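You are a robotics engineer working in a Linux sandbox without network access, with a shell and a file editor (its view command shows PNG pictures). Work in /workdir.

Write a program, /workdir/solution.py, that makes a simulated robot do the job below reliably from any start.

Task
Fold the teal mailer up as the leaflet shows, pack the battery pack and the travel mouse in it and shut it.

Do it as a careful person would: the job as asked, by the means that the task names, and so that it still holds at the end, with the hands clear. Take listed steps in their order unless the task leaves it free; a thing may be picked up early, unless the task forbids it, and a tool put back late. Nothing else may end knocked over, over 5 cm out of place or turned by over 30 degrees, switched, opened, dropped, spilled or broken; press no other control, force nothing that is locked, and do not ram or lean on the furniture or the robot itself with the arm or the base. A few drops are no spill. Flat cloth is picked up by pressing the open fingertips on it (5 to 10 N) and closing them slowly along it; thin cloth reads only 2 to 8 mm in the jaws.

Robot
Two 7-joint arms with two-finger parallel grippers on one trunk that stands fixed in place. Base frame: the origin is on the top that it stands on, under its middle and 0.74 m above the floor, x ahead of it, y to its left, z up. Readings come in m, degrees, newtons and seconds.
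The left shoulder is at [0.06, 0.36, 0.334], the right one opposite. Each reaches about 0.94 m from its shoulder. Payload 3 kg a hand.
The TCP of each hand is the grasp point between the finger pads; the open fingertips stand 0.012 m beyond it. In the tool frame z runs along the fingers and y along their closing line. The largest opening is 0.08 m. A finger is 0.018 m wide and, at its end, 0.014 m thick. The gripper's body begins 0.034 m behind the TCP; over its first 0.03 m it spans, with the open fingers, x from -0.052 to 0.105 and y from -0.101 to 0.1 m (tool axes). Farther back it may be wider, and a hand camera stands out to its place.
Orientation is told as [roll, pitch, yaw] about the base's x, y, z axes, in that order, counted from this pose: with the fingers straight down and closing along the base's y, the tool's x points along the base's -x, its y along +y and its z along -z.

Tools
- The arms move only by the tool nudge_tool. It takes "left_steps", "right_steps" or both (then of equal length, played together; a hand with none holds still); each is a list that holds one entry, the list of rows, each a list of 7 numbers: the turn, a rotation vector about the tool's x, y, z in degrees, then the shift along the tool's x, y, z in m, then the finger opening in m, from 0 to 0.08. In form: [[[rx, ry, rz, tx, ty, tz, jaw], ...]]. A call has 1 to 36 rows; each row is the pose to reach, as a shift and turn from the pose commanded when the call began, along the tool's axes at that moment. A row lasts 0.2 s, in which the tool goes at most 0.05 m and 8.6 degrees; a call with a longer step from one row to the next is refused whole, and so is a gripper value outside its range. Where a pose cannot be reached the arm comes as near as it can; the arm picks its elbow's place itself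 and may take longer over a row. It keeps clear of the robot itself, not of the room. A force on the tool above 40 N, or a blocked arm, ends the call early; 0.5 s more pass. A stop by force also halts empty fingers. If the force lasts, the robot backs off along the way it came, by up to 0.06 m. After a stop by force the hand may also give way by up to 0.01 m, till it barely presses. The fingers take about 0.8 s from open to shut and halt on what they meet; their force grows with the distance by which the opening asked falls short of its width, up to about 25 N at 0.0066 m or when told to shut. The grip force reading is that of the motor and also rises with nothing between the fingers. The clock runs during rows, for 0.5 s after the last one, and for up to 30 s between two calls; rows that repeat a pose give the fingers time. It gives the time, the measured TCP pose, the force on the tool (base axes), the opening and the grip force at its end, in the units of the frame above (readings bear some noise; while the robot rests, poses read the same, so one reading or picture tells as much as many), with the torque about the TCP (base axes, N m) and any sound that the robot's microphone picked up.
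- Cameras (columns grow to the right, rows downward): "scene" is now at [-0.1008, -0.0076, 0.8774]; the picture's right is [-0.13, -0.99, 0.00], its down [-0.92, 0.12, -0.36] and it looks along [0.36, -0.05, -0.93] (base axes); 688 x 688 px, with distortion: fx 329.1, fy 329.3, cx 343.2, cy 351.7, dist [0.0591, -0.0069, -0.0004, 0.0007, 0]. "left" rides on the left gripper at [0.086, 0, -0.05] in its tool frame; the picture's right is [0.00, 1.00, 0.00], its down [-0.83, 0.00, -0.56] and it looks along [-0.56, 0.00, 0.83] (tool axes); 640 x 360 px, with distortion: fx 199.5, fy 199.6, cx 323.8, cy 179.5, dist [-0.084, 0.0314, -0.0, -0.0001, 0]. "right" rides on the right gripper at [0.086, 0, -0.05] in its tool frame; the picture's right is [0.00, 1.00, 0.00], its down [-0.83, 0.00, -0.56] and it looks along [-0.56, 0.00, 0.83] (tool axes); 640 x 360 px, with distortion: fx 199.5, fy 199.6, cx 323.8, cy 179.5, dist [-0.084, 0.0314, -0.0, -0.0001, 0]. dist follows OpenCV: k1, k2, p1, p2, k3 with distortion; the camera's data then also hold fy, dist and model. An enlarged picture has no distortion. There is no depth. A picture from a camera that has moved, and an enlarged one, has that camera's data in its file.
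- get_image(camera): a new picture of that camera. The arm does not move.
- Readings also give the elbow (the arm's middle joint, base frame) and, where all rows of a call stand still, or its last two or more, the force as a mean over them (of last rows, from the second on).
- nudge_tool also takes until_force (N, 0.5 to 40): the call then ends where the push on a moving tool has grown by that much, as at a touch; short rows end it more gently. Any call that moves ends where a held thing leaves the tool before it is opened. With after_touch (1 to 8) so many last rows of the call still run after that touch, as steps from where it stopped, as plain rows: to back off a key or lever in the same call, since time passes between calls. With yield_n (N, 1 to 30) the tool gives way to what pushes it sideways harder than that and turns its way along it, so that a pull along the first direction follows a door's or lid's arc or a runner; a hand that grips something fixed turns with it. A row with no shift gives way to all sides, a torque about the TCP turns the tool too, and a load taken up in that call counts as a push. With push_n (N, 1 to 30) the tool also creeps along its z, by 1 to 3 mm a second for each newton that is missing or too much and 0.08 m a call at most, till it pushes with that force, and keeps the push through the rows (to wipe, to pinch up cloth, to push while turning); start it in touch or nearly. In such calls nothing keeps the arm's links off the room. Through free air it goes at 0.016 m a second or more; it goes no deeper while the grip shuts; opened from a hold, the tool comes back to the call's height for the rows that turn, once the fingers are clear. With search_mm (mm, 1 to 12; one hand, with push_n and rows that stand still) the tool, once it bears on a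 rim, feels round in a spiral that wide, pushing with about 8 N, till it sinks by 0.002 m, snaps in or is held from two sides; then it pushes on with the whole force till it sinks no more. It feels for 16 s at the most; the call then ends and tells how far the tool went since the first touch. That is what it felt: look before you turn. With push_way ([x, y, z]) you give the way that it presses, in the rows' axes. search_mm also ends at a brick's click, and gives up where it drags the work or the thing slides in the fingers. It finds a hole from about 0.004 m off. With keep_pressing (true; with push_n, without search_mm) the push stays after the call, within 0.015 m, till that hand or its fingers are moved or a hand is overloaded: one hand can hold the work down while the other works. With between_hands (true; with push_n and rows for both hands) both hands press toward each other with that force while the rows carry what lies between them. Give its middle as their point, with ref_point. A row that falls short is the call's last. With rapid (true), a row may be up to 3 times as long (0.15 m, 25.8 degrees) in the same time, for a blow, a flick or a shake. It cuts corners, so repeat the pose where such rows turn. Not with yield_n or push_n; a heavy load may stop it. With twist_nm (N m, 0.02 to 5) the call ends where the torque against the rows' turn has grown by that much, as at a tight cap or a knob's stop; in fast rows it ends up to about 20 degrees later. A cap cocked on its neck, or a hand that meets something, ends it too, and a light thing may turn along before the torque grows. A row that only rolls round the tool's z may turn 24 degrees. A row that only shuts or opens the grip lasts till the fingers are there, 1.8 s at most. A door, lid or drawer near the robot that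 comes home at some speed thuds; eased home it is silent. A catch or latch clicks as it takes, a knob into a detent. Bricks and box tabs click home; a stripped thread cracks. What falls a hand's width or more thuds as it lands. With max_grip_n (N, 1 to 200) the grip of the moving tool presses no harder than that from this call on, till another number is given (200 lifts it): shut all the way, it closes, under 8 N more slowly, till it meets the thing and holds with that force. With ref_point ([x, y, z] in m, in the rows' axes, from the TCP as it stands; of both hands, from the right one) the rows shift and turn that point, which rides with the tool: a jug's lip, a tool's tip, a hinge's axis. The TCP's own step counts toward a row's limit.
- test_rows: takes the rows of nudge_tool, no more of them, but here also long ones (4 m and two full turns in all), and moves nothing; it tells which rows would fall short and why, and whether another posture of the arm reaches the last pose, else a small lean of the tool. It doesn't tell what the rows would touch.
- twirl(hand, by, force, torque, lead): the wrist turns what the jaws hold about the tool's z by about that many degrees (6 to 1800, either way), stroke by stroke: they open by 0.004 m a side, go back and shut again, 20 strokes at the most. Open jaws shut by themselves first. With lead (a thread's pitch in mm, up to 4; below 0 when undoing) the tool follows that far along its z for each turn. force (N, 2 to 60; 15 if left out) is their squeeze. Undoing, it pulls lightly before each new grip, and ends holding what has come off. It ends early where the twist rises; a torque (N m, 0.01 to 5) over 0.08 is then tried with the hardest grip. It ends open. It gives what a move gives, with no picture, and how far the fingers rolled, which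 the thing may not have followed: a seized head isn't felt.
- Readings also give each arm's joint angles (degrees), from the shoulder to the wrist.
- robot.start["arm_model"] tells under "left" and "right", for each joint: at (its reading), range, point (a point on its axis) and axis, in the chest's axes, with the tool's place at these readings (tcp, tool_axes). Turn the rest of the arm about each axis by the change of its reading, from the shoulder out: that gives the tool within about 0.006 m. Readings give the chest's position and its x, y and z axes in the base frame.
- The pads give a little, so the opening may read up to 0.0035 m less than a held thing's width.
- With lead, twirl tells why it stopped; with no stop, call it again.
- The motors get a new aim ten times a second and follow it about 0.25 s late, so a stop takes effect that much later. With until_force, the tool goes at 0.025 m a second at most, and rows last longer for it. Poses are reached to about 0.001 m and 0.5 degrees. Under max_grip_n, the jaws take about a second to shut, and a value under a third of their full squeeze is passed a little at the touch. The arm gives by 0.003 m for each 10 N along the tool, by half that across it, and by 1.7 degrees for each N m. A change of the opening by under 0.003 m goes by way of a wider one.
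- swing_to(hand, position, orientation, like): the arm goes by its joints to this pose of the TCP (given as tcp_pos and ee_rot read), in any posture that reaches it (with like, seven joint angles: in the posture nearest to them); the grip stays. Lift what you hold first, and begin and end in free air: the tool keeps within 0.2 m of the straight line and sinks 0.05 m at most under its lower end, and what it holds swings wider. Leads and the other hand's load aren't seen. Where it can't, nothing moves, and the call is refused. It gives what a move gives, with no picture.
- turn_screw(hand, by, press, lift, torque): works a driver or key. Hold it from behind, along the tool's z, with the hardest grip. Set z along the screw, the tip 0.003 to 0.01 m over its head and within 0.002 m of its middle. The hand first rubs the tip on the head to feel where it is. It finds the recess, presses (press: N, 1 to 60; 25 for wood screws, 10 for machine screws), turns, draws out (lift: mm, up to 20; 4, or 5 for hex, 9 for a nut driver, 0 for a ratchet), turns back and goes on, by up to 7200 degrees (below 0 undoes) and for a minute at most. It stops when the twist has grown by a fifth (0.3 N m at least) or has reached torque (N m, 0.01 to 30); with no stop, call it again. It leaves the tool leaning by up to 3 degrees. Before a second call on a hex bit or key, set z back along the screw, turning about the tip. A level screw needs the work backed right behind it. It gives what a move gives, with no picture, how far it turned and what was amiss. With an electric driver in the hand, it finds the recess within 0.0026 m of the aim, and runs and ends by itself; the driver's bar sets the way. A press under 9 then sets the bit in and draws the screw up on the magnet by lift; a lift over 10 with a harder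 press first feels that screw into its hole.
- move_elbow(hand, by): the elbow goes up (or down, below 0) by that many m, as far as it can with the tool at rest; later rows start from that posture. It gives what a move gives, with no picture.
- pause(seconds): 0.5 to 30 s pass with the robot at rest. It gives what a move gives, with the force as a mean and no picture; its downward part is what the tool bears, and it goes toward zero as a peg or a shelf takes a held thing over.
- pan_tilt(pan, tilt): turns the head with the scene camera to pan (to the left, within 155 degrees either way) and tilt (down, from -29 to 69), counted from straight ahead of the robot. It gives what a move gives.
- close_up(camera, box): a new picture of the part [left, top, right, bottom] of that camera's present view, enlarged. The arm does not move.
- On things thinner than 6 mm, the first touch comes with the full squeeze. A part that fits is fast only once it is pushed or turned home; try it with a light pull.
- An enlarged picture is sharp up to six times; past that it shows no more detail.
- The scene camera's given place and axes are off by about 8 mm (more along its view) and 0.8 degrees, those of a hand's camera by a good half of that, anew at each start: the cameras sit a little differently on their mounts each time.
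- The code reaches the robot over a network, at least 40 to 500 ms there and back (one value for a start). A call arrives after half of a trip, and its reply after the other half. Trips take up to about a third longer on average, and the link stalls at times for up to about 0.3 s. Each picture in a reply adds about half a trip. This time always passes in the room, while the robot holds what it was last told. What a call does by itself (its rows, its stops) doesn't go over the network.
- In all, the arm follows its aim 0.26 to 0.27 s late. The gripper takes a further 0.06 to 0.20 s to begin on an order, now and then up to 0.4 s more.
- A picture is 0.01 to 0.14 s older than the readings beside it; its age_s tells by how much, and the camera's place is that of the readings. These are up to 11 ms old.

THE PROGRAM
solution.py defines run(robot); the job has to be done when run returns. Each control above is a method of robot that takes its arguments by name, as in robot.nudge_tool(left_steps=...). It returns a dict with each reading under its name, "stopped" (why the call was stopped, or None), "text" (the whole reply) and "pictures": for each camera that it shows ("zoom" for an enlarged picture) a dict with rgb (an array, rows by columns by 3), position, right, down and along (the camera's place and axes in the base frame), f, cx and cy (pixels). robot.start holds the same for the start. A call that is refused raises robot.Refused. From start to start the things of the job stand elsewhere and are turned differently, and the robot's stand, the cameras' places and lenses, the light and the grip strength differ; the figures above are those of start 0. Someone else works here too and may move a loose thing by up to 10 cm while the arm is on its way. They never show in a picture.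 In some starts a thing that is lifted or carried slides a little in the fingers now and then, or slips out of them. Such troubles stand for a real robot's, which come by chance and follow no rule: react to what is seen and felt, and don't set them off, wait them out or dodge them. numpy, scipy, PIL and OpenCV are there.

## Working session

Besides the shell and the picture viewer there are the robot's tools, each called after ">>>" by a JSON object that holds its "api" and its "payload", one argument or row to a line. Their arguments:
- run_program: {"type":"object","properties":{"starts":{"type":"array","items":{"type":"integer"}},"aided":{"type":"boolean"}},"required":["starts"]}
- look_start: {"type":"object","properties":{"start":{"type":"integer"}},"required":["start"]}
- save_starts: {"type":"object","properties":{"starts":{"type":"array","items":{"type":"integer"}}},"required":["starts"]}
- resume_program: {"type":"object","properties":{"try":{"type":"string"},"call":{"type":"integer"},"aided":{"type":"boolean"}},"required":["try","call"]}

Start 0 reads:
time_s: 0.0
left_tcp_pos: [0.5053, 0.2039, 0.2796]
left_ee_rot: [0.0, 0.0, 0.0]
left_contact_force: [0.8, -0.6, 0.8]
left_ft_torque: [0.02, -0.02, 0.0]
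left_finger_gap: 0.0798
left_grip_force: 0.1
left_joint angles: [1.7, -9.6, 17.4, 137.3, 3.6, 51.9, 16.6]
left_elbow: [0.0841, 0.335, 0.6601]
right_tcp_pos: [0.5548, -0.348, 0.3119]
right_ee_rot: [0.0, 0.0, 0.0]
right_contact_force: [0.1, -0.3, 0.5]
right_ft_torque: [0.02, -0.02, -0.01]
right_finger_gap: 0.0801
right_grip_force: 0.1
right_joint angles: [0.4, -7.6, 0.9, 130.5, 0.1, 57.1, 1.3]
right_elbow: [0.0982, -0.3575, 0.6574]
chest position: [0.0001, 0.0001, 0.3339]
chest axes: [[1.0, 0.0, 0.0], [0.0, 1.0, 0.0], [0.0, 0.0, 1.0]]
head pan, tilt: [-7.3, 68.8]
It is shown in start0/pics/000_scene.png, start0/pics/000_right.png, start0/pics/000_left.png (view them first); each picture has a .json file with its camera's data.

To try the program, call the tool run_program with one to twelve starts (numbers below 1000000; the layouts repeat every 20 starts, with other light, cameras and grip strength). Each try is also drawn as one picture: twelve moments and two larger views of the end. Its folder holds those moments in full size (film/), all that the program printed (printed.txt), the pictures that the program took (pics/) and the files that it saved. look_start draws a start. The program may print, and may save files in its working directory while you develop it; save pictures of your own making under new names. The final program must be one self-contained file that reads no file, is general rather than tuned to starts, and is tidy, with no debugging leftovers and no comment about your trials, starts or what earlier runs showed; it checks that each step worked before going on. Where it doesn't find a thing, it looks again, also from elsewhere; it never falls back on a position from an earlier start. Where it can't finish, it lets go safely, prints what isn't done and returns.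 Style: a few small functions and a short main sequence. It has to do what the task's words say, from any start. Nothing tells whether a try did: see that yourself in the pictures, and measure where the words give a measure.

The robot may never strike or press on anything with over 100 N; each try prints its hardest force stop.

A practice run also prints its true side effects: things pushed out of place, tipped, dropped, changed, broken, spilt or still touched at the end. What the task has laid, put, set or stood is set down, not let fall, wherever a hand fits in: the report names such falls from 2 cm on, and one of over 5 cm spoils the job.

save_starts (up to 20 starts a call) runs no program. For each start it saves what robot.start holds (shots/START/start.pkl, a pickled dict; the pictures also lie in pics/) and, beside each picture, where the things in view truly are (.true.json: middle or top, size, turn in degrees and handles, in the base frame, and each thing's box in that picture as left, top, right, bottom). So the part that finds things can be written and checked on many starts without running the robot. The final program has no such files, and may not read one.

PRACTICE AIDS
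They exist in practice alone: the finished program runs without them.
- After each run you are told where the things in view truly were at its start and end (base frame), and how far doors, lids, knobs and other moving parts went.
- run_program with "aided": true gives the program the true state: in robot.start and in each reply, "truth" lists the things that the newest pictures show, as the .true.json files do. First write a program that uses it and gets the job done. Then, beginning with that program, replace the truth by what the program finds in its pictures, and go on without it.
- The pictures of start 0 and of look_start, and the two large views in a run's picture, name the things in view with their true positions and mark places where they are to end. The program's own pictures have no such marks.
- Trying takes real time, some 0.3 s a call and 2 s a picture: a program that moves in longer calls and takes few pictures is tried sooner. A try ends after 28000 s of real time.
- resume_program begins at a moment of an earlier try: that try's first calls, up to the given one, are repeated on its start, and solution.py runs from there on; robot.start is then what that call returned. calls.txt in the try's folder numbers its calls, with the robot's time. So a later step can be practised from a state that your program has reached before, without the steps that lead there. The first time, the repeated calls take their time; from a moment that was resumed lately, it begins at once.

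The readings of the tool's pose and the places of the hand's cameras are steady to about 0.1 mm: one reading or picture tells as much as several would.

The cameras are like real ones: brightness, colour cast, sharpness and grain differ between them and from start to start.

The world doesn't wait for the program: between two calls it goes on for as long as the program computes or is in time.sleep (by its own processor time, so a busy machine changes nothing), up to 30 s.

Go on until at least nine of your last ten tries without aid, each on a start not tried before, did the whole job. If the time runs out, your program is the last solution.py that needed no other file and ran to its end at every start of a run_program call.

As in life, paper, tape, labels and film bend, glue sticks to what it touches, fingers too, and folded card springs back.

```bash
cd /workdir; ls -laR . | head -50; cat start0/pics/*.json; nproc; free -g; python3 -V
```

```text
.:
total 16
drwxr-xr-x  4 agent agent 4096 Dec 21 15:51 .
drwxr-xr-x 22 root  root  4096 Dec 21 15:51 ..
drwxr-xr-x  2 agent agent 4096 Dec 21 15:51 pics
drwxr-xr-x  3 agent agent 4096 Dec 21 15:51 start0

./pics:
total 8
drwxr-xr-x 2 agent agent 4096 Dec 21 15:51 .
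drwxr-xr-x 4 agent agent 4096 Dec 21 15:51 ..

./start0:
total 12
drwxr-xr-x 3 agent agent 4096 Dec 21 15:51 .
drwxr-xr-x 4 agent agent 4096 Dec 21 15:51 ..
drwxr-xr-x 2 agent agent 4096 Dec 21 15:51 pics

./start0/pics:
total 1088
drwxr-xr-x 2 agent agent   4096 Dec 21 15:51 .
drwxr-xr-x 3 agent agent   4096 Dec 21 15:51 ..
-rw-r--r-- 1 agent agent    272 Jan  1  1970 000_left.json
-rw-r--r-- 1 agent agent 243862 Jan  1  1970 000_left.png
-rw-r--r-- 1 agent agent    274 Jan  1  1970 000_right.json
-rw-r--r-- 1 agent agent 244975 Jan  1  1970 000_right.png
-rw-r--r-- 1 agent agent    277 Jan  1  1970 000_scene.json
-rw-r--r-- 1 agent agent 601966 Jan  1  1970 000_scene.png
{"position": [0.4205, 0.2037, 0.3311], "right": [-0.0021, 1.0, -0.0011], "down": [0.8267, 0.0023, 0.5626], "along": [0.5626, 0.0002, -0.8267], "f": 199.5, "cx": 323.8, "cy": 179.5, "fy": 199.6, "dist": [-0.084, 0.0314, -0.0, -0.0001, 0], "model": "radial", "age_s": 0.138}{"position": [0.4694, -0.3466, 0.3635], "right": [-0.0016, 1.0, -0.0013], "down": [0.8267, 0.0021, 0.5627], "along": [0.5627, -0.0002, -0.8267], "f": 199.5, "cx": 323.8, "cy": 179.5, "fy": 199.6, "dist": [-0.084, 0.0314, -0.0, -0.0001, 0], "model": "radial", "age_s": 0.121}{"position": [-0.1008, -0.0076, 0.8774], "right": [-0.1266, -0.992, 0.0], "down": [-0.9245, 0.118, -0.3624], "along": [0.3594, -0.0459, -0.932], "f": 329.1, "cx": 343.2, "cy": 351.7, "fy": 329.3, "dist": [0.0591, -0.0069, -0.0004, 0.0007, 0], "model": "radial", "age_s": 0.118}2
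               total        used        free      shared  buff/cache   available
Mem:               3           0           3           0           0           3
Swap:              0           0           0
Python 3.13.15
```

View /workdir/start0/pics/000_scene.png

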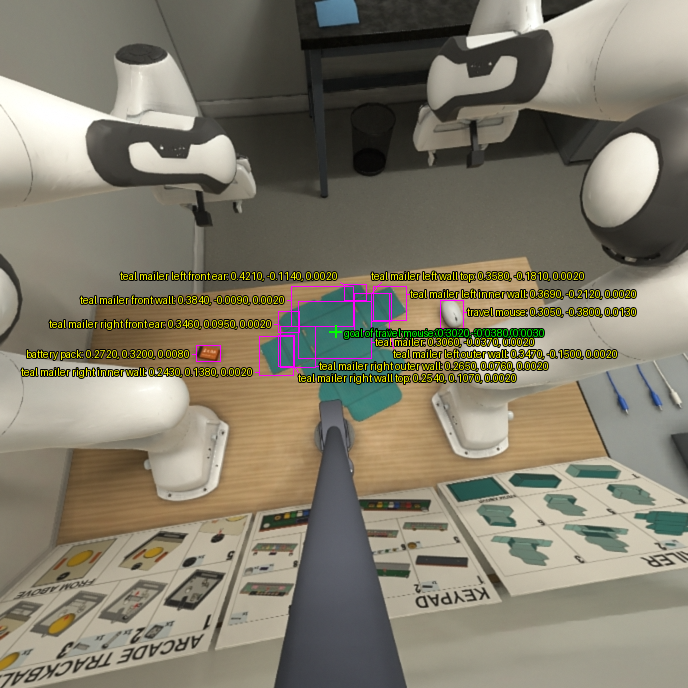

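View /workdir/start0/pics/000_right.png

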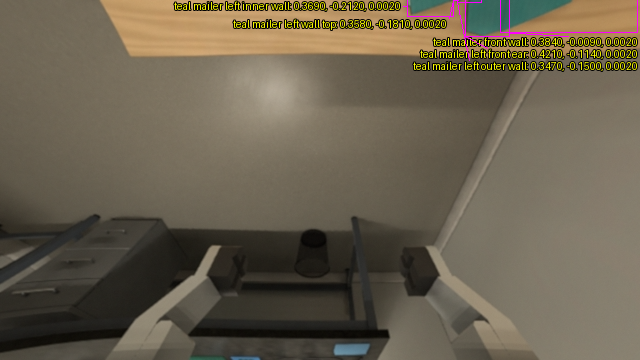

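View /workdir/start0/pics/000_left.png

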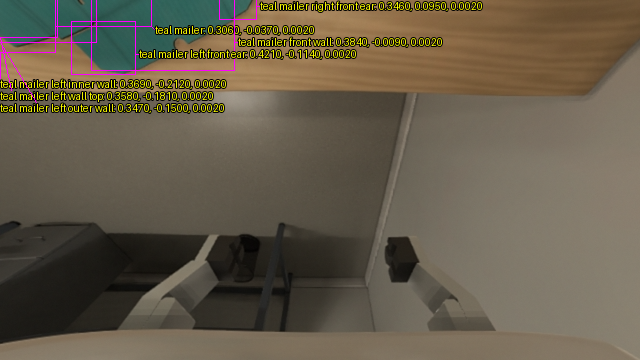

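>>> {"api": "save_starts", "payload": {
  "starts": [0,1,2,3,4,5,6,7,8,9,10,11,12,13,14,15,16,17,18,19]
}}

```text
shots/0: start.pkl, pics/000_scene.true.json, pics/000_right.true.json, pics/000_left.true.json
shots/1: start.pkl, pics/000_scene.true.json, pics/000_right.true.json, pics/000_left.true.json
shots/2: start.pkl, pics/000_scene.true.json, pics/000_right.true.json, pics/000_left.true.json
shots/3: start.pkl, pics/000_scene.true.json, pics/000_right.true.json, pics/000_left.true.json
shots/4: start.pkl, pics/000_scene.true.json, pics/000_right.true.json, pics/000_left.true.json
shots/5: start.pkl, pics/000_scene.true.json, pics/000_right.true.json, pics/000_left.true.json
shots/6: start.pkl, pics/000_scene.true.json, pics/000_right.true.json, pics/000_left.true.json
shots/7: start.pkl, pics/000_scene.true.json, pics/000_right.true.json, pics/000_left.true.json
shots/8: start.pkl, pics/000_scene.true.json, pics/000_right.true.json, pics/000_left.true.json
shots/9: start.pkl, pics/000_scene.true.json, pics/000_right.true.json, pics/000_left.true.json
shots/10: start.pkl, pics/000_scene.true.json, pics/000_right.true.json, pics/000_left.true.json
shots/11: start.pkl, pics/000_scene.true.json, pics/000_right.true.json, pics/000_left.true.json
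shots/12: start.pkl, pics/000_scene.true.json, pics/000_right.true.json, pics/000_left.true.json
shots/13: start.pkl, pics/000_scene.true.json, pics/000_right.true.json, pics/000_left.true.json
shots/14: start.pkl, pics/000_scene.true.json, pics/000_right.true.json, pics/000_left.true.json
shots/15: start.pkl, pics/000_scene.true.json, pics/000_right.true.json, pics/000_left.true.json
shots/16: start.pkl, pics/000_scene.true.json, pics/000_right.true.json, pics/000_left.true.json
shots/17: start.pkl, pics/000_scene.true.json, pics/000_right.true.json, pics/000_left.true.json
shots/18: start.pkl, pics/000_scene.true.json, pics/000_right.true.json, pics/000_left.true.json
shots/19: start.pkl, pics/000_scene.true.json, pics/000_right.true.json, pics/000_left.true.json
```

```bash
cd /workdir; ls -R shots | head -40; cat shots/0/pics/*scene*.true.json
```

```text
shots:
0
1
10
11
12
13
14
15
16
17
18
19
2
3
4
5
6
7
8
9

shots/0:
pics
start.pkl

shots/0/pics:
000_left.json
000_left.png
000_left.true.json
000_right.json
000_right.png
000_right.true.json
000_scene.json
000_scene.png
000_scene.true.json

shots/1:
pics
start.pkl
{"time_s": 0.0, "things": [{"name": "teal mailer", "centre": [0.306, -0.037, 0.002], "size": [0.181, 0.108, 0.003], "yaw": 110.0, "tilt": 0, "foot_top_z": [0.0, 0.003], "box": [298, 301, 371, 358]}, {"name": "battery pack", "centre": [0.272, 0.32, 0.008], "size": [0.054, 0.032, 0.016], "yaw": -108.0, "tilt": 0, "foot_top_z": [0.0, 0.016], "box": [196, 345, 220, 361]}, {"name": "teal mailer inside", "top": [0.302, -0.038, 0.003], "size": [0.137, 0.081], "yaw": 110.0}, {"name": "travel mouse", "centre": [0.305, -0.38, 0.013], "size": [0.052, 0.087, 0.026], "yaw": 96.0, "tilt": 0, "foot_top_z": [0.0, 0.026], "box": [440, 300, 463, 328]}, {"name": "teal mailer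 right front ear", "centre": [0.346, 0.095, 0.002], "handles": [[0.336, 0.111, 0.002]], "moves": "turns", "axis": [0.94, 0.34, 0.0], "pivot": [0.356, 0.074, 0.002], "now": -0.0, "shut_open": [90.0, 0.0], "box": [278, 311, 299, 332]}, {"name": "teal mailer front wall", "centre": [0.384, -0.009, 0.002], "moves": "turns", "axis": [0.34, -0.94, 0.0], "pivot": [0.357, -0.019, 0.002], "now": 0.0, "shut_open": [90.0, 0.0], "box": [291, 286, 353, 326]}, {"name": "teal mailer left inner wall", "centre": [0.369, -0.212, 0.002], "handles": [[0.376, -0.232, 0.002]], "moves": "turns", "axis": [-0.94, -0.34, 0.0], "pivot": [0.359, -0.184, 0.002], "now": 0.0, "shut_open": [90.0, 0.0], "box": [373, 286, 406, 320]}, {"name": "teal mailer right wall top", "centre": [0.254, 0.107, 0.002], "moves": "turns", "axis": [0.94, 0.34, 0.0], "pivot": [0.255, 0.104, 0.002], "now": 0.0, "shut_open": [90.0, 0.0], "box": [278, 335, 294, 366]}, {"name": "teal mailer right inner wall", "centre": [0.243, 0.138, 0.002], "handles": [[0.236, 0.158, 0.002]], "moves": "turns", "axis": [0.94, 0.34, 0.0], "pivot": [0.253, 0.11, 0.002], "now": 0.0, "shut_open": [90.0, 0.0], "box": [259, 336, 293, 375]}, {"name": "teal mailer right outer wall", "centre": [0.265, 0.076, 0.002], "moves": "turns", "axis": [0.94, 0.34, 0.0], "pivot": [0.275, 0.048, 0.002], "now": -0.0, "shut_open": [90.0, 0.0], "box": [280, 326, 315, 367]}, {"name": "teal mailer left wall top", "centre": [0.358, -0.181, 0.002], "moves": "turns", "axis": [-0.94, -0.34, 0.0], "pivot": [0.357, -0.178, 0.002], "now": 0.0, "shut_open": [90.0, 0.0], "box": [371, 293, 391, 321]}, {"name": "teal mailer left front ear", "centre": [0.421, -0.114, 0.002], "handles": [[0.424, -0.132, 0.002]], "moves": "turns", "axis": [-0.94, -0.34, 0.0], "pivot": [0.415, -0.091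, 0.002], "now": -0.0, "shut_open": [90.0, 0.0], "box": [344, 284, 366, 300]}, {"name": "teal mailer left outer wall", "centre": [0.347, -0.15, 0.002], "moves": "turns", "axis": [-0.94, -0.34, 0.0], "pivot": [0.337, -0.122, 0.002], "now": -0.0, "shut_open": [90.0, 0.0], "box": [354, 293, 389, 331]}]}
```

```bash
cd /workdir; cat > show_true.py <<'E'
import json,sys,pickle
for s in range(20):
    t=json.load(open(f'shots/{s}/pics/000_scene.true.json'))['things']
    d=pickle.load(open(f'shots/{s}/start.pkl','rb'))
    print(s, 'cam',d['pictures']['scene']['position'], d['head pan, tilt'] if 'head pan, tilt' in d else '')
    for x in t:
        if 'size' in x: print('   ',x['name'],x.get('centre',x.get('top')),x['size'],x['yaw'])
    print('   ',[x['name'].replace('teal mailer ','') for x in t if 'size' not in x])
d=pickle.load(open(f'shots/0/start.pkl','rb'))
for k,v in d.items():
    if k!='pictures': print(k,v)
print(d['pictures']['scene'].keys())
E
python3 show_true.py
python3 -c "
from PIL import Image
W=Image.new('RGB',(688*3,688*2))
import glob
for k in range(4):
    W=Image.new('RGB',(688*3,688*2))
    for i in range(6):
        s=k*6+i
        if s<20: W.paste(Image.open(f'shots/{s}/pics/000_scene.png'),((i%3)*688,(i//3)*688))
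    W.save(f'pics/m{k}.png')
"
```

```text
0 cam [-0.1008 -0.0076  0.8774] [-7.3, 68.8]
    teal mailer [0.306, -0.037, 0.002] [0.181, 0.108, 0.003] 110.0
    battery pack [0.272, 0.32, 0.008] [0.054, 0.032, 0.016] -108.0
    teal mailer inside [0.302, -0.038, 0.003] [0.137, 0.081] 110.0
    travel mouse [0.305, -0.38, 0.013] [0.052, 0.087, 0.026] 96.0
    ['right front ear', 'front wall', 'left inner wall', 'right wall top', 'right inner wall', 'right outer wall', 'left wall top', 'left front ear', 'left outer wall']
1 cam [-0.1026 -0.0332  0.8722] [-30.0, 66.5]
    teal mailer [0.37, -0.121, 0.002] [0.181, 0.108, 0.003] 101.0
    battery pack [0.143, 0.017, 0.008] [0.054, 0.032, 0.016] 26.0
    teal mailer inside [0.366, -0.122, 0.003] [0.137, 0.081] 101.0
    travel mouse [0.305, -0.48, 0.013] [0.052, 0.087, 0.026] 96.0
    ['left inner wall', 'left wall top', 'left outer wall', 'front wall', 'right front ear', 'left back ear', 'left front ear', 'left lid wing', 'right outer wall', 'right wall top', 'right inner wall', 'back wall']
2 cam [-0.0879 -0.0143  0.8891] [-11.2, 58.7]
    teal mailer [0.335, -0.029, 0.002] [0.181, 0.108, 0.003] 127.0
    battery pack [0.412, 0.182, 0.008] [0.054, 0.032, 0.016] -168.0
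    teal mailer inside [0.332, -0.031, 0.003] [0.137, 0.081] 127.0
    travel mouse [0.305, -0.38, 0.013] [0.052, 0.087, 0.026] 96.0
    ['left inner wall', 'left wall top', 'left outer wall', 'left front ear', 'left back ear']
3 cam [-0.1027 -0.0269  0.8801] [-25.2, 66.3]
    teal mailer [0.29, -0.15, 0.002] [0.181, 0.108, 0.003] 68.0
    battery pack [0.174, 0.094, 0.008] [0.054, 0.032, 0.016] 115.0
    teal mailer inside [0.286, -0.148, 0.003] [0.137, 0.081] 68.0
    travel mouse [0.305, -0.48, 0.013] [0.052, 0.087, 0.026] 96.0
    ['right front ear', 'left front ear', 'right inner wall', 'right wall top', 'left inner wall', 'right outer wall', 'front wall', 'left wall top', 'left outer wall']
4 cam [-0.1016 -0.0357  0.8843] [-31.4, 62.6]
    teal mailer [0.32, -0.143, 0.002] [0.181, 0.108, 0.003] 96.0
    battery pack [0.199, 0.056, 0.008] [0.054, 0.032, 0.016] -109.0
    teal mailer inside [0.316, -0.144, 0.003] [0.137, 0.081] 96.0
    travel mouse [0.255, -0.48, 0.013] [0.052, 0.087, 0.026] 96.0
    blue test plug [-0.058, -0.845, 0.006] [0.012, 0.012, 0.051] 90.0
    red trackball ball [0.077, -0.593, 0.024] [0.034, 0.034, 0.034] 173.0
    small white dish [0.077, -0.593, 0.01] [0.07, 0.068, 0.019] 173.0
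    blue test plug [-0.058, -0.929, 0.006] [0.012, 0.012, 0.051] 90.0
    white test plug [-0.058, -0.977, 0.006] [0.012, 0.012, 0.051] 90.0
    ['blue test lead', 'right front ear', 'front wall', 'white test lead', 'left front ear', 'right outer wall', 'right wall top']
5 cam [-0.0967 -0.0198  0.8825] [-17.4, 64.1]
    teal mailer [0.372, -0.025, 0.002] [0.181, 0.108, 0.003] 92.0
    battery pack [0.228, 0.159, 0.008] [0.054, 0.032, 0.016] 80.0
    teal mailer inside [0.368, -0.026, 0.003] [0.137, 0.081] 92.0
    travel mouse [0.305, -0.38, 0.013] [0.052, 0.087, 0.026] 96.0
    ['left inner wall', 'left wall top', 'left front ear', 'left outer wall', 'right front ear', 'left back ear', 'right inner wall', 'front wall', 'right wall top', 'right outer wall', 'left lid wing', 'back wall']
6 cam [-0.106  -0.0254  0.8774] [-25.2, 68.8]
    teal mailer [0.138, -0.151, 0.002] [0.181, 0.108, 0.003] -74.0
    battery pack [0.279, -0.453, 0.008] [0.054, 0.032, 0.016] -140.0
    teal mailer inside [0.142, -0.15, 0.003] [0.137, 0.081] -74.0
    travel mouse [0.115, 0.177, 0.013] [0.052, 0.087, 0.026] -86.0
    keypad leaflet [0.639, -0.19, 0.133] [0.42, 0.193, 0.265] -90.0
    mailer leaflet [0.639, 0.24, 0.133] [0.42, 0.193, 0.265] -90.0
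    ['tuck flap', 'lid', 'right lid wing', 'left lid wing']
7 cam [-0.0948 -0.0021  0.8816] [-1.9, 64.9]
    teal mailer [0.274, 0.008, 0.002] [0.181, 0.108, 0.003] 102.0
    battery pack [0.344, 0.294, 0.008] [0.054, 0.032, 0.016] 47.0
    teal mailer inside [0.27, 0.007, 0.003] [0.137, 0.081] 102.0
    travel mouse [0.305, -0.38, 0.013] [0.052, 0.087, 0.026] 96.0
    ['right front ear', 'front wall', 'left inner wall', 'left front ear', 'left wall top', 'left outer wall', 'right outer wall', 'right wall top', 'right inner wall', 'left back ear']
8 cam [-0.0961 -0.0165  0.8822] [-14.5, 64.4]
    teal mailer [0.313, -0.104, 0.002] [0.181, 0.108, 0.003] 91.0
    battery pack [0.291, 0.206, 0.008] [0.054, 0.032, 0.016] -37.0
    teal mailer inside [0.309, -0.104, 0.003] [0.137, 0.081] 91.0
    travel mouse [0.305, -0.48, 0.013] [0.052, 0.087, 0.026] 96.0
    ['right front ear', 'front wall', 'left front ear', 'right outer wall', 'left inner wall', 'right wall top', 'right inner wall', 'left wall top', 'left outer wall']
9 cam [-0.0986 -0.0227  0.8817] [-20.3, 64.8]
    teal mailer [0.257, -0.142, 0.002] [0.181, 0.108, 0.003] 111.0
    battery pack [0.416, 0.007, 0.008] [0.054, 0.032, 0.016] -121.0
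    teal mailer inside [0.253, -0.144, 0.003] [0.137, 0.081] 111.0
    travel mouse [0.301, -0.479, 0.013] [0.052, 0.087, 0.026] 95.0
    ['front wall', 'right front ear', 'left front ear', 'left inner wall', 'right outer wall', 'left wall top', 'right wall top', 'right inner wall', 'left outer wall']
10 cam [-0.0964 -0.0145  0.8817] [-12.8, 64.9]
    teal mailer [0.255, -0.092, 0.002] [0.181, 0.108, 0.003] 103.0
    battery pack [0.289, 0.181, 0.008] [0.054, 0.032, 0.016] -7.0
    teal mailer inside [0.251, -0.093, 0.003] [0.137, 0.081] 103.0
    travel mouse [0.305, -0.43, 0.013] [0.052, 0.087, 0.026] 96.0
    ['left inner wall', 'left wall top', 'left front ear', 'left outer wall', 'right front ear', 'front wall', 'left back ear']
11 cam [-0.0903 -0.0011  0.8855] [-0.9, 61.6]
    teal mailer [0.266, -0.035, 0.002] [0.181, 0.108, 0.003] 61.0
    battery pack [0.392, 0.258, 0.008] [0.054, 0.032, 0.016] -176.0
    teal mailer inside [0.262, -0.033, 0.003] [0.137, 0.081] 61.0
    travel mouse [0.287, -0.378, 0.013] [0.052, 0.087, 0.026] 95.0
    ['left front ear', 'front wall', 'right front ear', 'right inner wall']
12 cam [-0.0978 -0.0024  0.8793] [-2.3, 67.0]
    teal mailer [0.277, -0.026, 0.002] [0.181, 0.108, 0.003] 120.0
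    battery pack [0.238, 0.323, 0.008] [0.054, 0.032, 0.016] -106.0
    teal mailer inside [0.273, -0.028, 0.003] [0.137, 0.081] 120.0
    travel mouse [0.305, -0.38, 0.013] [0.052, 0.087, 0.026] 96.0
    ['left inner wall', 'left wall top', 'left front ear', 'left outer wall', 'left back ear']
13 cam [-0.0953 -0.0153  0.8826] [-13.3, 64.0]
    teal mailer [0.331, -0.098, 0.002] [0.181, 0.108, 0.003] 126.0
    battery pack [0.352, 0.16, 0.008] [0.054, 0.032, 0.016] 147.0
    teal mailer inside [0.328, -0.1, 0.003] [0.137, 0.081] 126.0
    travel mouse [0.305, -0.48, 0.013] [0.052, 0.087, 0.026] 96.0
    ['front wall', 'left front ear', 'right front ear', 'left inner wall', 'left outer wall', 'left wall top', 'right outer wall', 'right wall top', 'left back ear', 'right inner wall', 'left lid wing', 'back wall']
14 cam [-0.1054 -0.0108  0.8747] [-11.1, 71.5]
    teal mailer [0.029, -0.159, 0.002] [0.181, 0.108, 0.003] -91.0
    battery pack [0.305, -0.357, 0.008] [0.054, 0.032, 0.016] 94.0
    teal mailer inside [0.033, -0.159, 0.003] [0.137, 0.081] -91.0
    travel mouse [0.238, 0.229, 0.013] [0.052, 0.087, 0.026] -172.0
    keypad leaflet [0.639, -0.19, 0.133] [0.42, 0.193, 0.265] -90.0
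    trackball leaflet [0.639, -0.62, 0.133] [0.42, 0.193, 0.265] -90.0
    mailer leaflet [0.642, 0.249, 0.133] [0.42, 0.193, 0.265] -92.0
    ['tuck flap']
15 cam [-0.1035  0.0227  0.8783] [21.9, 67.9]
    teal mailer [0.3, 0.21, 0.002] [0.181, 0.108, 0.003] 75.0
    battery pack [0.312, 0.546, 0.008] [0.054, 0.032, 0.016] 105.0
    teal mailer inside [0.296, 0.211, 0.003] [0.137, 0.081] 75.0
    travel mouse [0.164, -0.145, 0.013] [0.052, 0.087, 0.026] -160.0
    ['right inner wall', 'right wall top', 'right outer wall', 'right front ear', 'left front ear', 'front wall', 'right back ear']
16 cam [-0.1011 -0.0191  0.879 ] [-17.9, 67.2]
    teal mailer [0.213, -0.109, 0.002] [0.181, 0.108, 0.003] 78.0
    battery pack [0.313, 0.149, 0.008] [0.054, 0.032, 0.016] -175.0
    teal mailer inside [0.209, -0.108, 0.003] [0.137, 0.081] 78.0
    travel mouse [0.255, -0.48, 0.013] [0.052, 0.087, 0.026] 96.0
    blue test plug [-0.058, -0.845, 0.006] [0.012, 0.012, 0.051] 90.0
    blue test plug [-0.058, -0.929, 0.006] [0.012, 0.012, 0.051] 90.0
    red trackball ball [0.094, -0.55, 0.024] [0.034, 0.034, 0.034] -147.0
    small white dish [0.094, -0.55, 0.01] [0.07, 0.068, 0.019] -147.0
    white test plug [-0.058, -0.977, 0.006] [0.012, 0.012, 0.051] 90.0
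    white test plug [-0.058, -1.061, 0.006] [0.012, 0.012, 0.051] 90.0
    ['blue test lead', 'white test lead', 'right front ear', 'front wall']
17 cam [-0.0966 -0.0201  0.8827] [-17.6, 64.0]
    teal mailer [0.305, -0.087, 0.002] [0.181, 0.108, 0.003] 103.0
    battery pack [0.339, 0.166, 0.008] [0.054, 0.032, 0.016] 170.0
    teal mailer inside [0.301, -0.088, 0.003] [0.137, 0.081] 103.0
    travel mouse [0.305, -0.48, 0.013] [0.052, 0.087, 0.026] 96.0
    ['left inner wall', 'left wall top', 'left front ear', 'left outer wall', 'left back ear', 'front wall', 'right front ear']
18 cam [-0.1012 -0.0084  0.8772] [-8.1, 69.0]
    teal mailer [0.28, -0.054, 0.002] [0.181, 0.108, 0.003] 87.0
    battery pack [0.104, 0.174, 0.008] [0.054, 0.032, 0.016] -4.0
    teal mailer inside [0.276, -0.054, 0.003] [0.137, 0.081] 87.0
    travel mouse [0.305, -0.38, 0.013] [0.052, 0.087, 0.026] 96.0
    ['left front ear', 'left inner wall', 'left wall top', 'left outer wall', 'right front ear', 'front wall', 'left back ear', 'right outer wall', 'right wall top', 'right inner wall', 'back wall', 'left lid wing']
19 cam [-0.0953 -0.0028  0.8811] [-2.4, 65.3]
    teal mailer [0.344, -0.028, 0.002] [0.181, 0.108, 0.003] 117.0
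    battery pack [0.414, 0.239, 0.008] [0.054, 0.032, 0.016] 117.0
    teal mailer inside [0.34, -0.03, 0.003] [0.137, 0.081] 117.0
    travel mouse [0.249, -0.382, 0.013] [0.052, 0.087, 0.026] 96.0
    ['left inner wall', 'front wall', 'left wall top', 'right front ear', 'left front ear', 'left outer wall', 'left back ear', 'right outer wall', 'right wall top', 'left lid wing', 'right inner wall', 'back wall']
stopped None
text time_s: 0.0
left_tcp_pos: [0.5053, 0.2039, 0.2796]
left_ee_rot: [0.0, 0.0, 0.0]
left_contact_force: [0.8, -0.6, 0.8]
left_ft_torque: [0.02, -0.02, 0.0]
left_finger_gap: 0.0798
left_grip_force: 0.1
left_joint angles: [1.7, -9.6, 17.4, 137.3, 3.6, 51.9, 16.6]
left_elbow: [0.0841, 0.335, 0.6601]
right_tcp_pos: [0.5548, -0.348, 0.3119]
right_ee_rot: [0.0, 0.0, 0.0]
right_contact_force: [0.1, -0.3, 0.5]
right_ft_torque: [0.02, -0.02, -0.01]
right_finger_gap: 0.0801
right_grip_force: 0.1
right_joint angles: [0.4, -7.6, 0.9, 130.5, 0.1, 57.1, 1.3]
right_elbow: [0.0982, -0.3575, 0.6574]
chest position: [0.0001, 0.0001, 0.3339]
chest axes: [[1.0, 0.0, 0.0], [0.0, 1.0, 0.0], [0.0, 0.0, 1.0]]
head pan, tilt: [-7.3, 68.8]
time_s 0.0
left_tcp_pos [0.5053, 0.2039, 0.2796]
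left_ee_rot [0.0, 0.0, 0.0]
left_contact_force [0.8, -0.6, 0.8]
left_ft_torque [0.02, -0.02, 0.0]
left_finger_gap 0.0798
left_grip_force 0.1
left_joint angles [1.7, -9.6, 17.4, 137.3, 3.6, 51.9, 16.6]
left_elbow [0.0841, 0.335, 0.6601]
right_tcp_pos [0.5548, -0.348, 0.3119]
right_ee_rot [0.0, 0.0, 0.0]
right_contact_force [0.1, -0.3, 0.5]
right_ft_torque [0.02, -0.02, -0.01]
right_finger_gap 0.0801
right_grip_force 0.1
right_joint angles [0.4, -7.6, 0.9, 130.5, 0.1, 57.1, 1.3]
right_elbow [0.0982, -0.3575, 0.6574]
chest position [0.0001, 0.0001, 0.3339]
chest axes [[1.0, 0.0, 0.0], [0.0, 1.0, 0.0], [0.0, 0.0, 1.0]]
head pan, tilt [-7.3, 68.8]
arm_model {'left': {'at': [1.65, -9.62, 17.41, 137.31, 3.64, 51.93, 16.58], 'range': [[-164.0, 164.0], [-99.0, 99.0], [-164.0, 164.0], [6.0, 174.0], [-164.0, 164.0], [-33.0, 179.0], [-209.0, 119.0]], 'point': [[0.06, 0.36, 0.0], [0.06, 0.36, 0.0], [0.0072, 0.3615, 0.3116], [0.0841, 0.3346, 0.3247], [0.421, 0.2288, 0.1528], [0.421, 0.2288, 0.1528], [0.5053, 0.2037, 0.0458]], 'axis': [[0.0, 0.0, -1.0], [0.0288, 0.9996, 0.0], [0.1671, -0.0048, -0.9859], [0.3224, 0.9453, 0.05], [-0.7546, 0.2247, 0.6166], [0.2854, 0.9584, 0.0], [-0.0001, 0.0, 1.0]], 'slides': [False, False, False, False, False, False, False], 'tcp': [0.5053, 0.2037, -0.0542], 'tool_axes': [[-1.0, 0.0, -0.0001], [0.0, 1.0, 0.0], [0.0001, 0.0, -1.0]]}, 'right': {'at': [0.44, -7.63, 0.93, 130.53, 0.15, 57.11, 1.27], 'range': [[-164.0, 164.0], [-99.0, 99.0], [-164.0, 164.0], [6.0, 174.0], [-164.0, 164.0], [-33.0, 179.0], [-209.0, 119.0]], 'point': [[0.06, -0.36, 0.0], [0.06, -0.36, 0.0], [0.018, -0.3603, 0.3132], [0.0998, -0.3584, 0.3242], [0.4669, -0.3499, 0.1849], [0.4669, -0.3499, 0.1849], [0.5549, -0.348, 0.0779]], 'axis': [[0.0, 0.0, 1.0], [-0.0077, 1.0, 0.0], [-0.1328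, -0.001, 0.9911], [-0.0237, 0.9997, -0.0021], [0.8395, 0.0188, -0.5431], [-0.0224, 0.9998, 0.0], [0.0, 0.0, -1.0]], 'slides': [False, False, False, False, False, False, False], 'tcp': [0.5549, -0.348, -0.0221], 'tool_axes': [[-1.0, -0.0001, 0.0], [-0.0001, 1.0, 0.0], [0.0, 0.0, -1.0]]}}
dict_keys(['position', 'right', 'down', 'along', 'f', 'cx', 'cy', 'fy', 'dist', 'model', 'age_s', 'rgb'])
```

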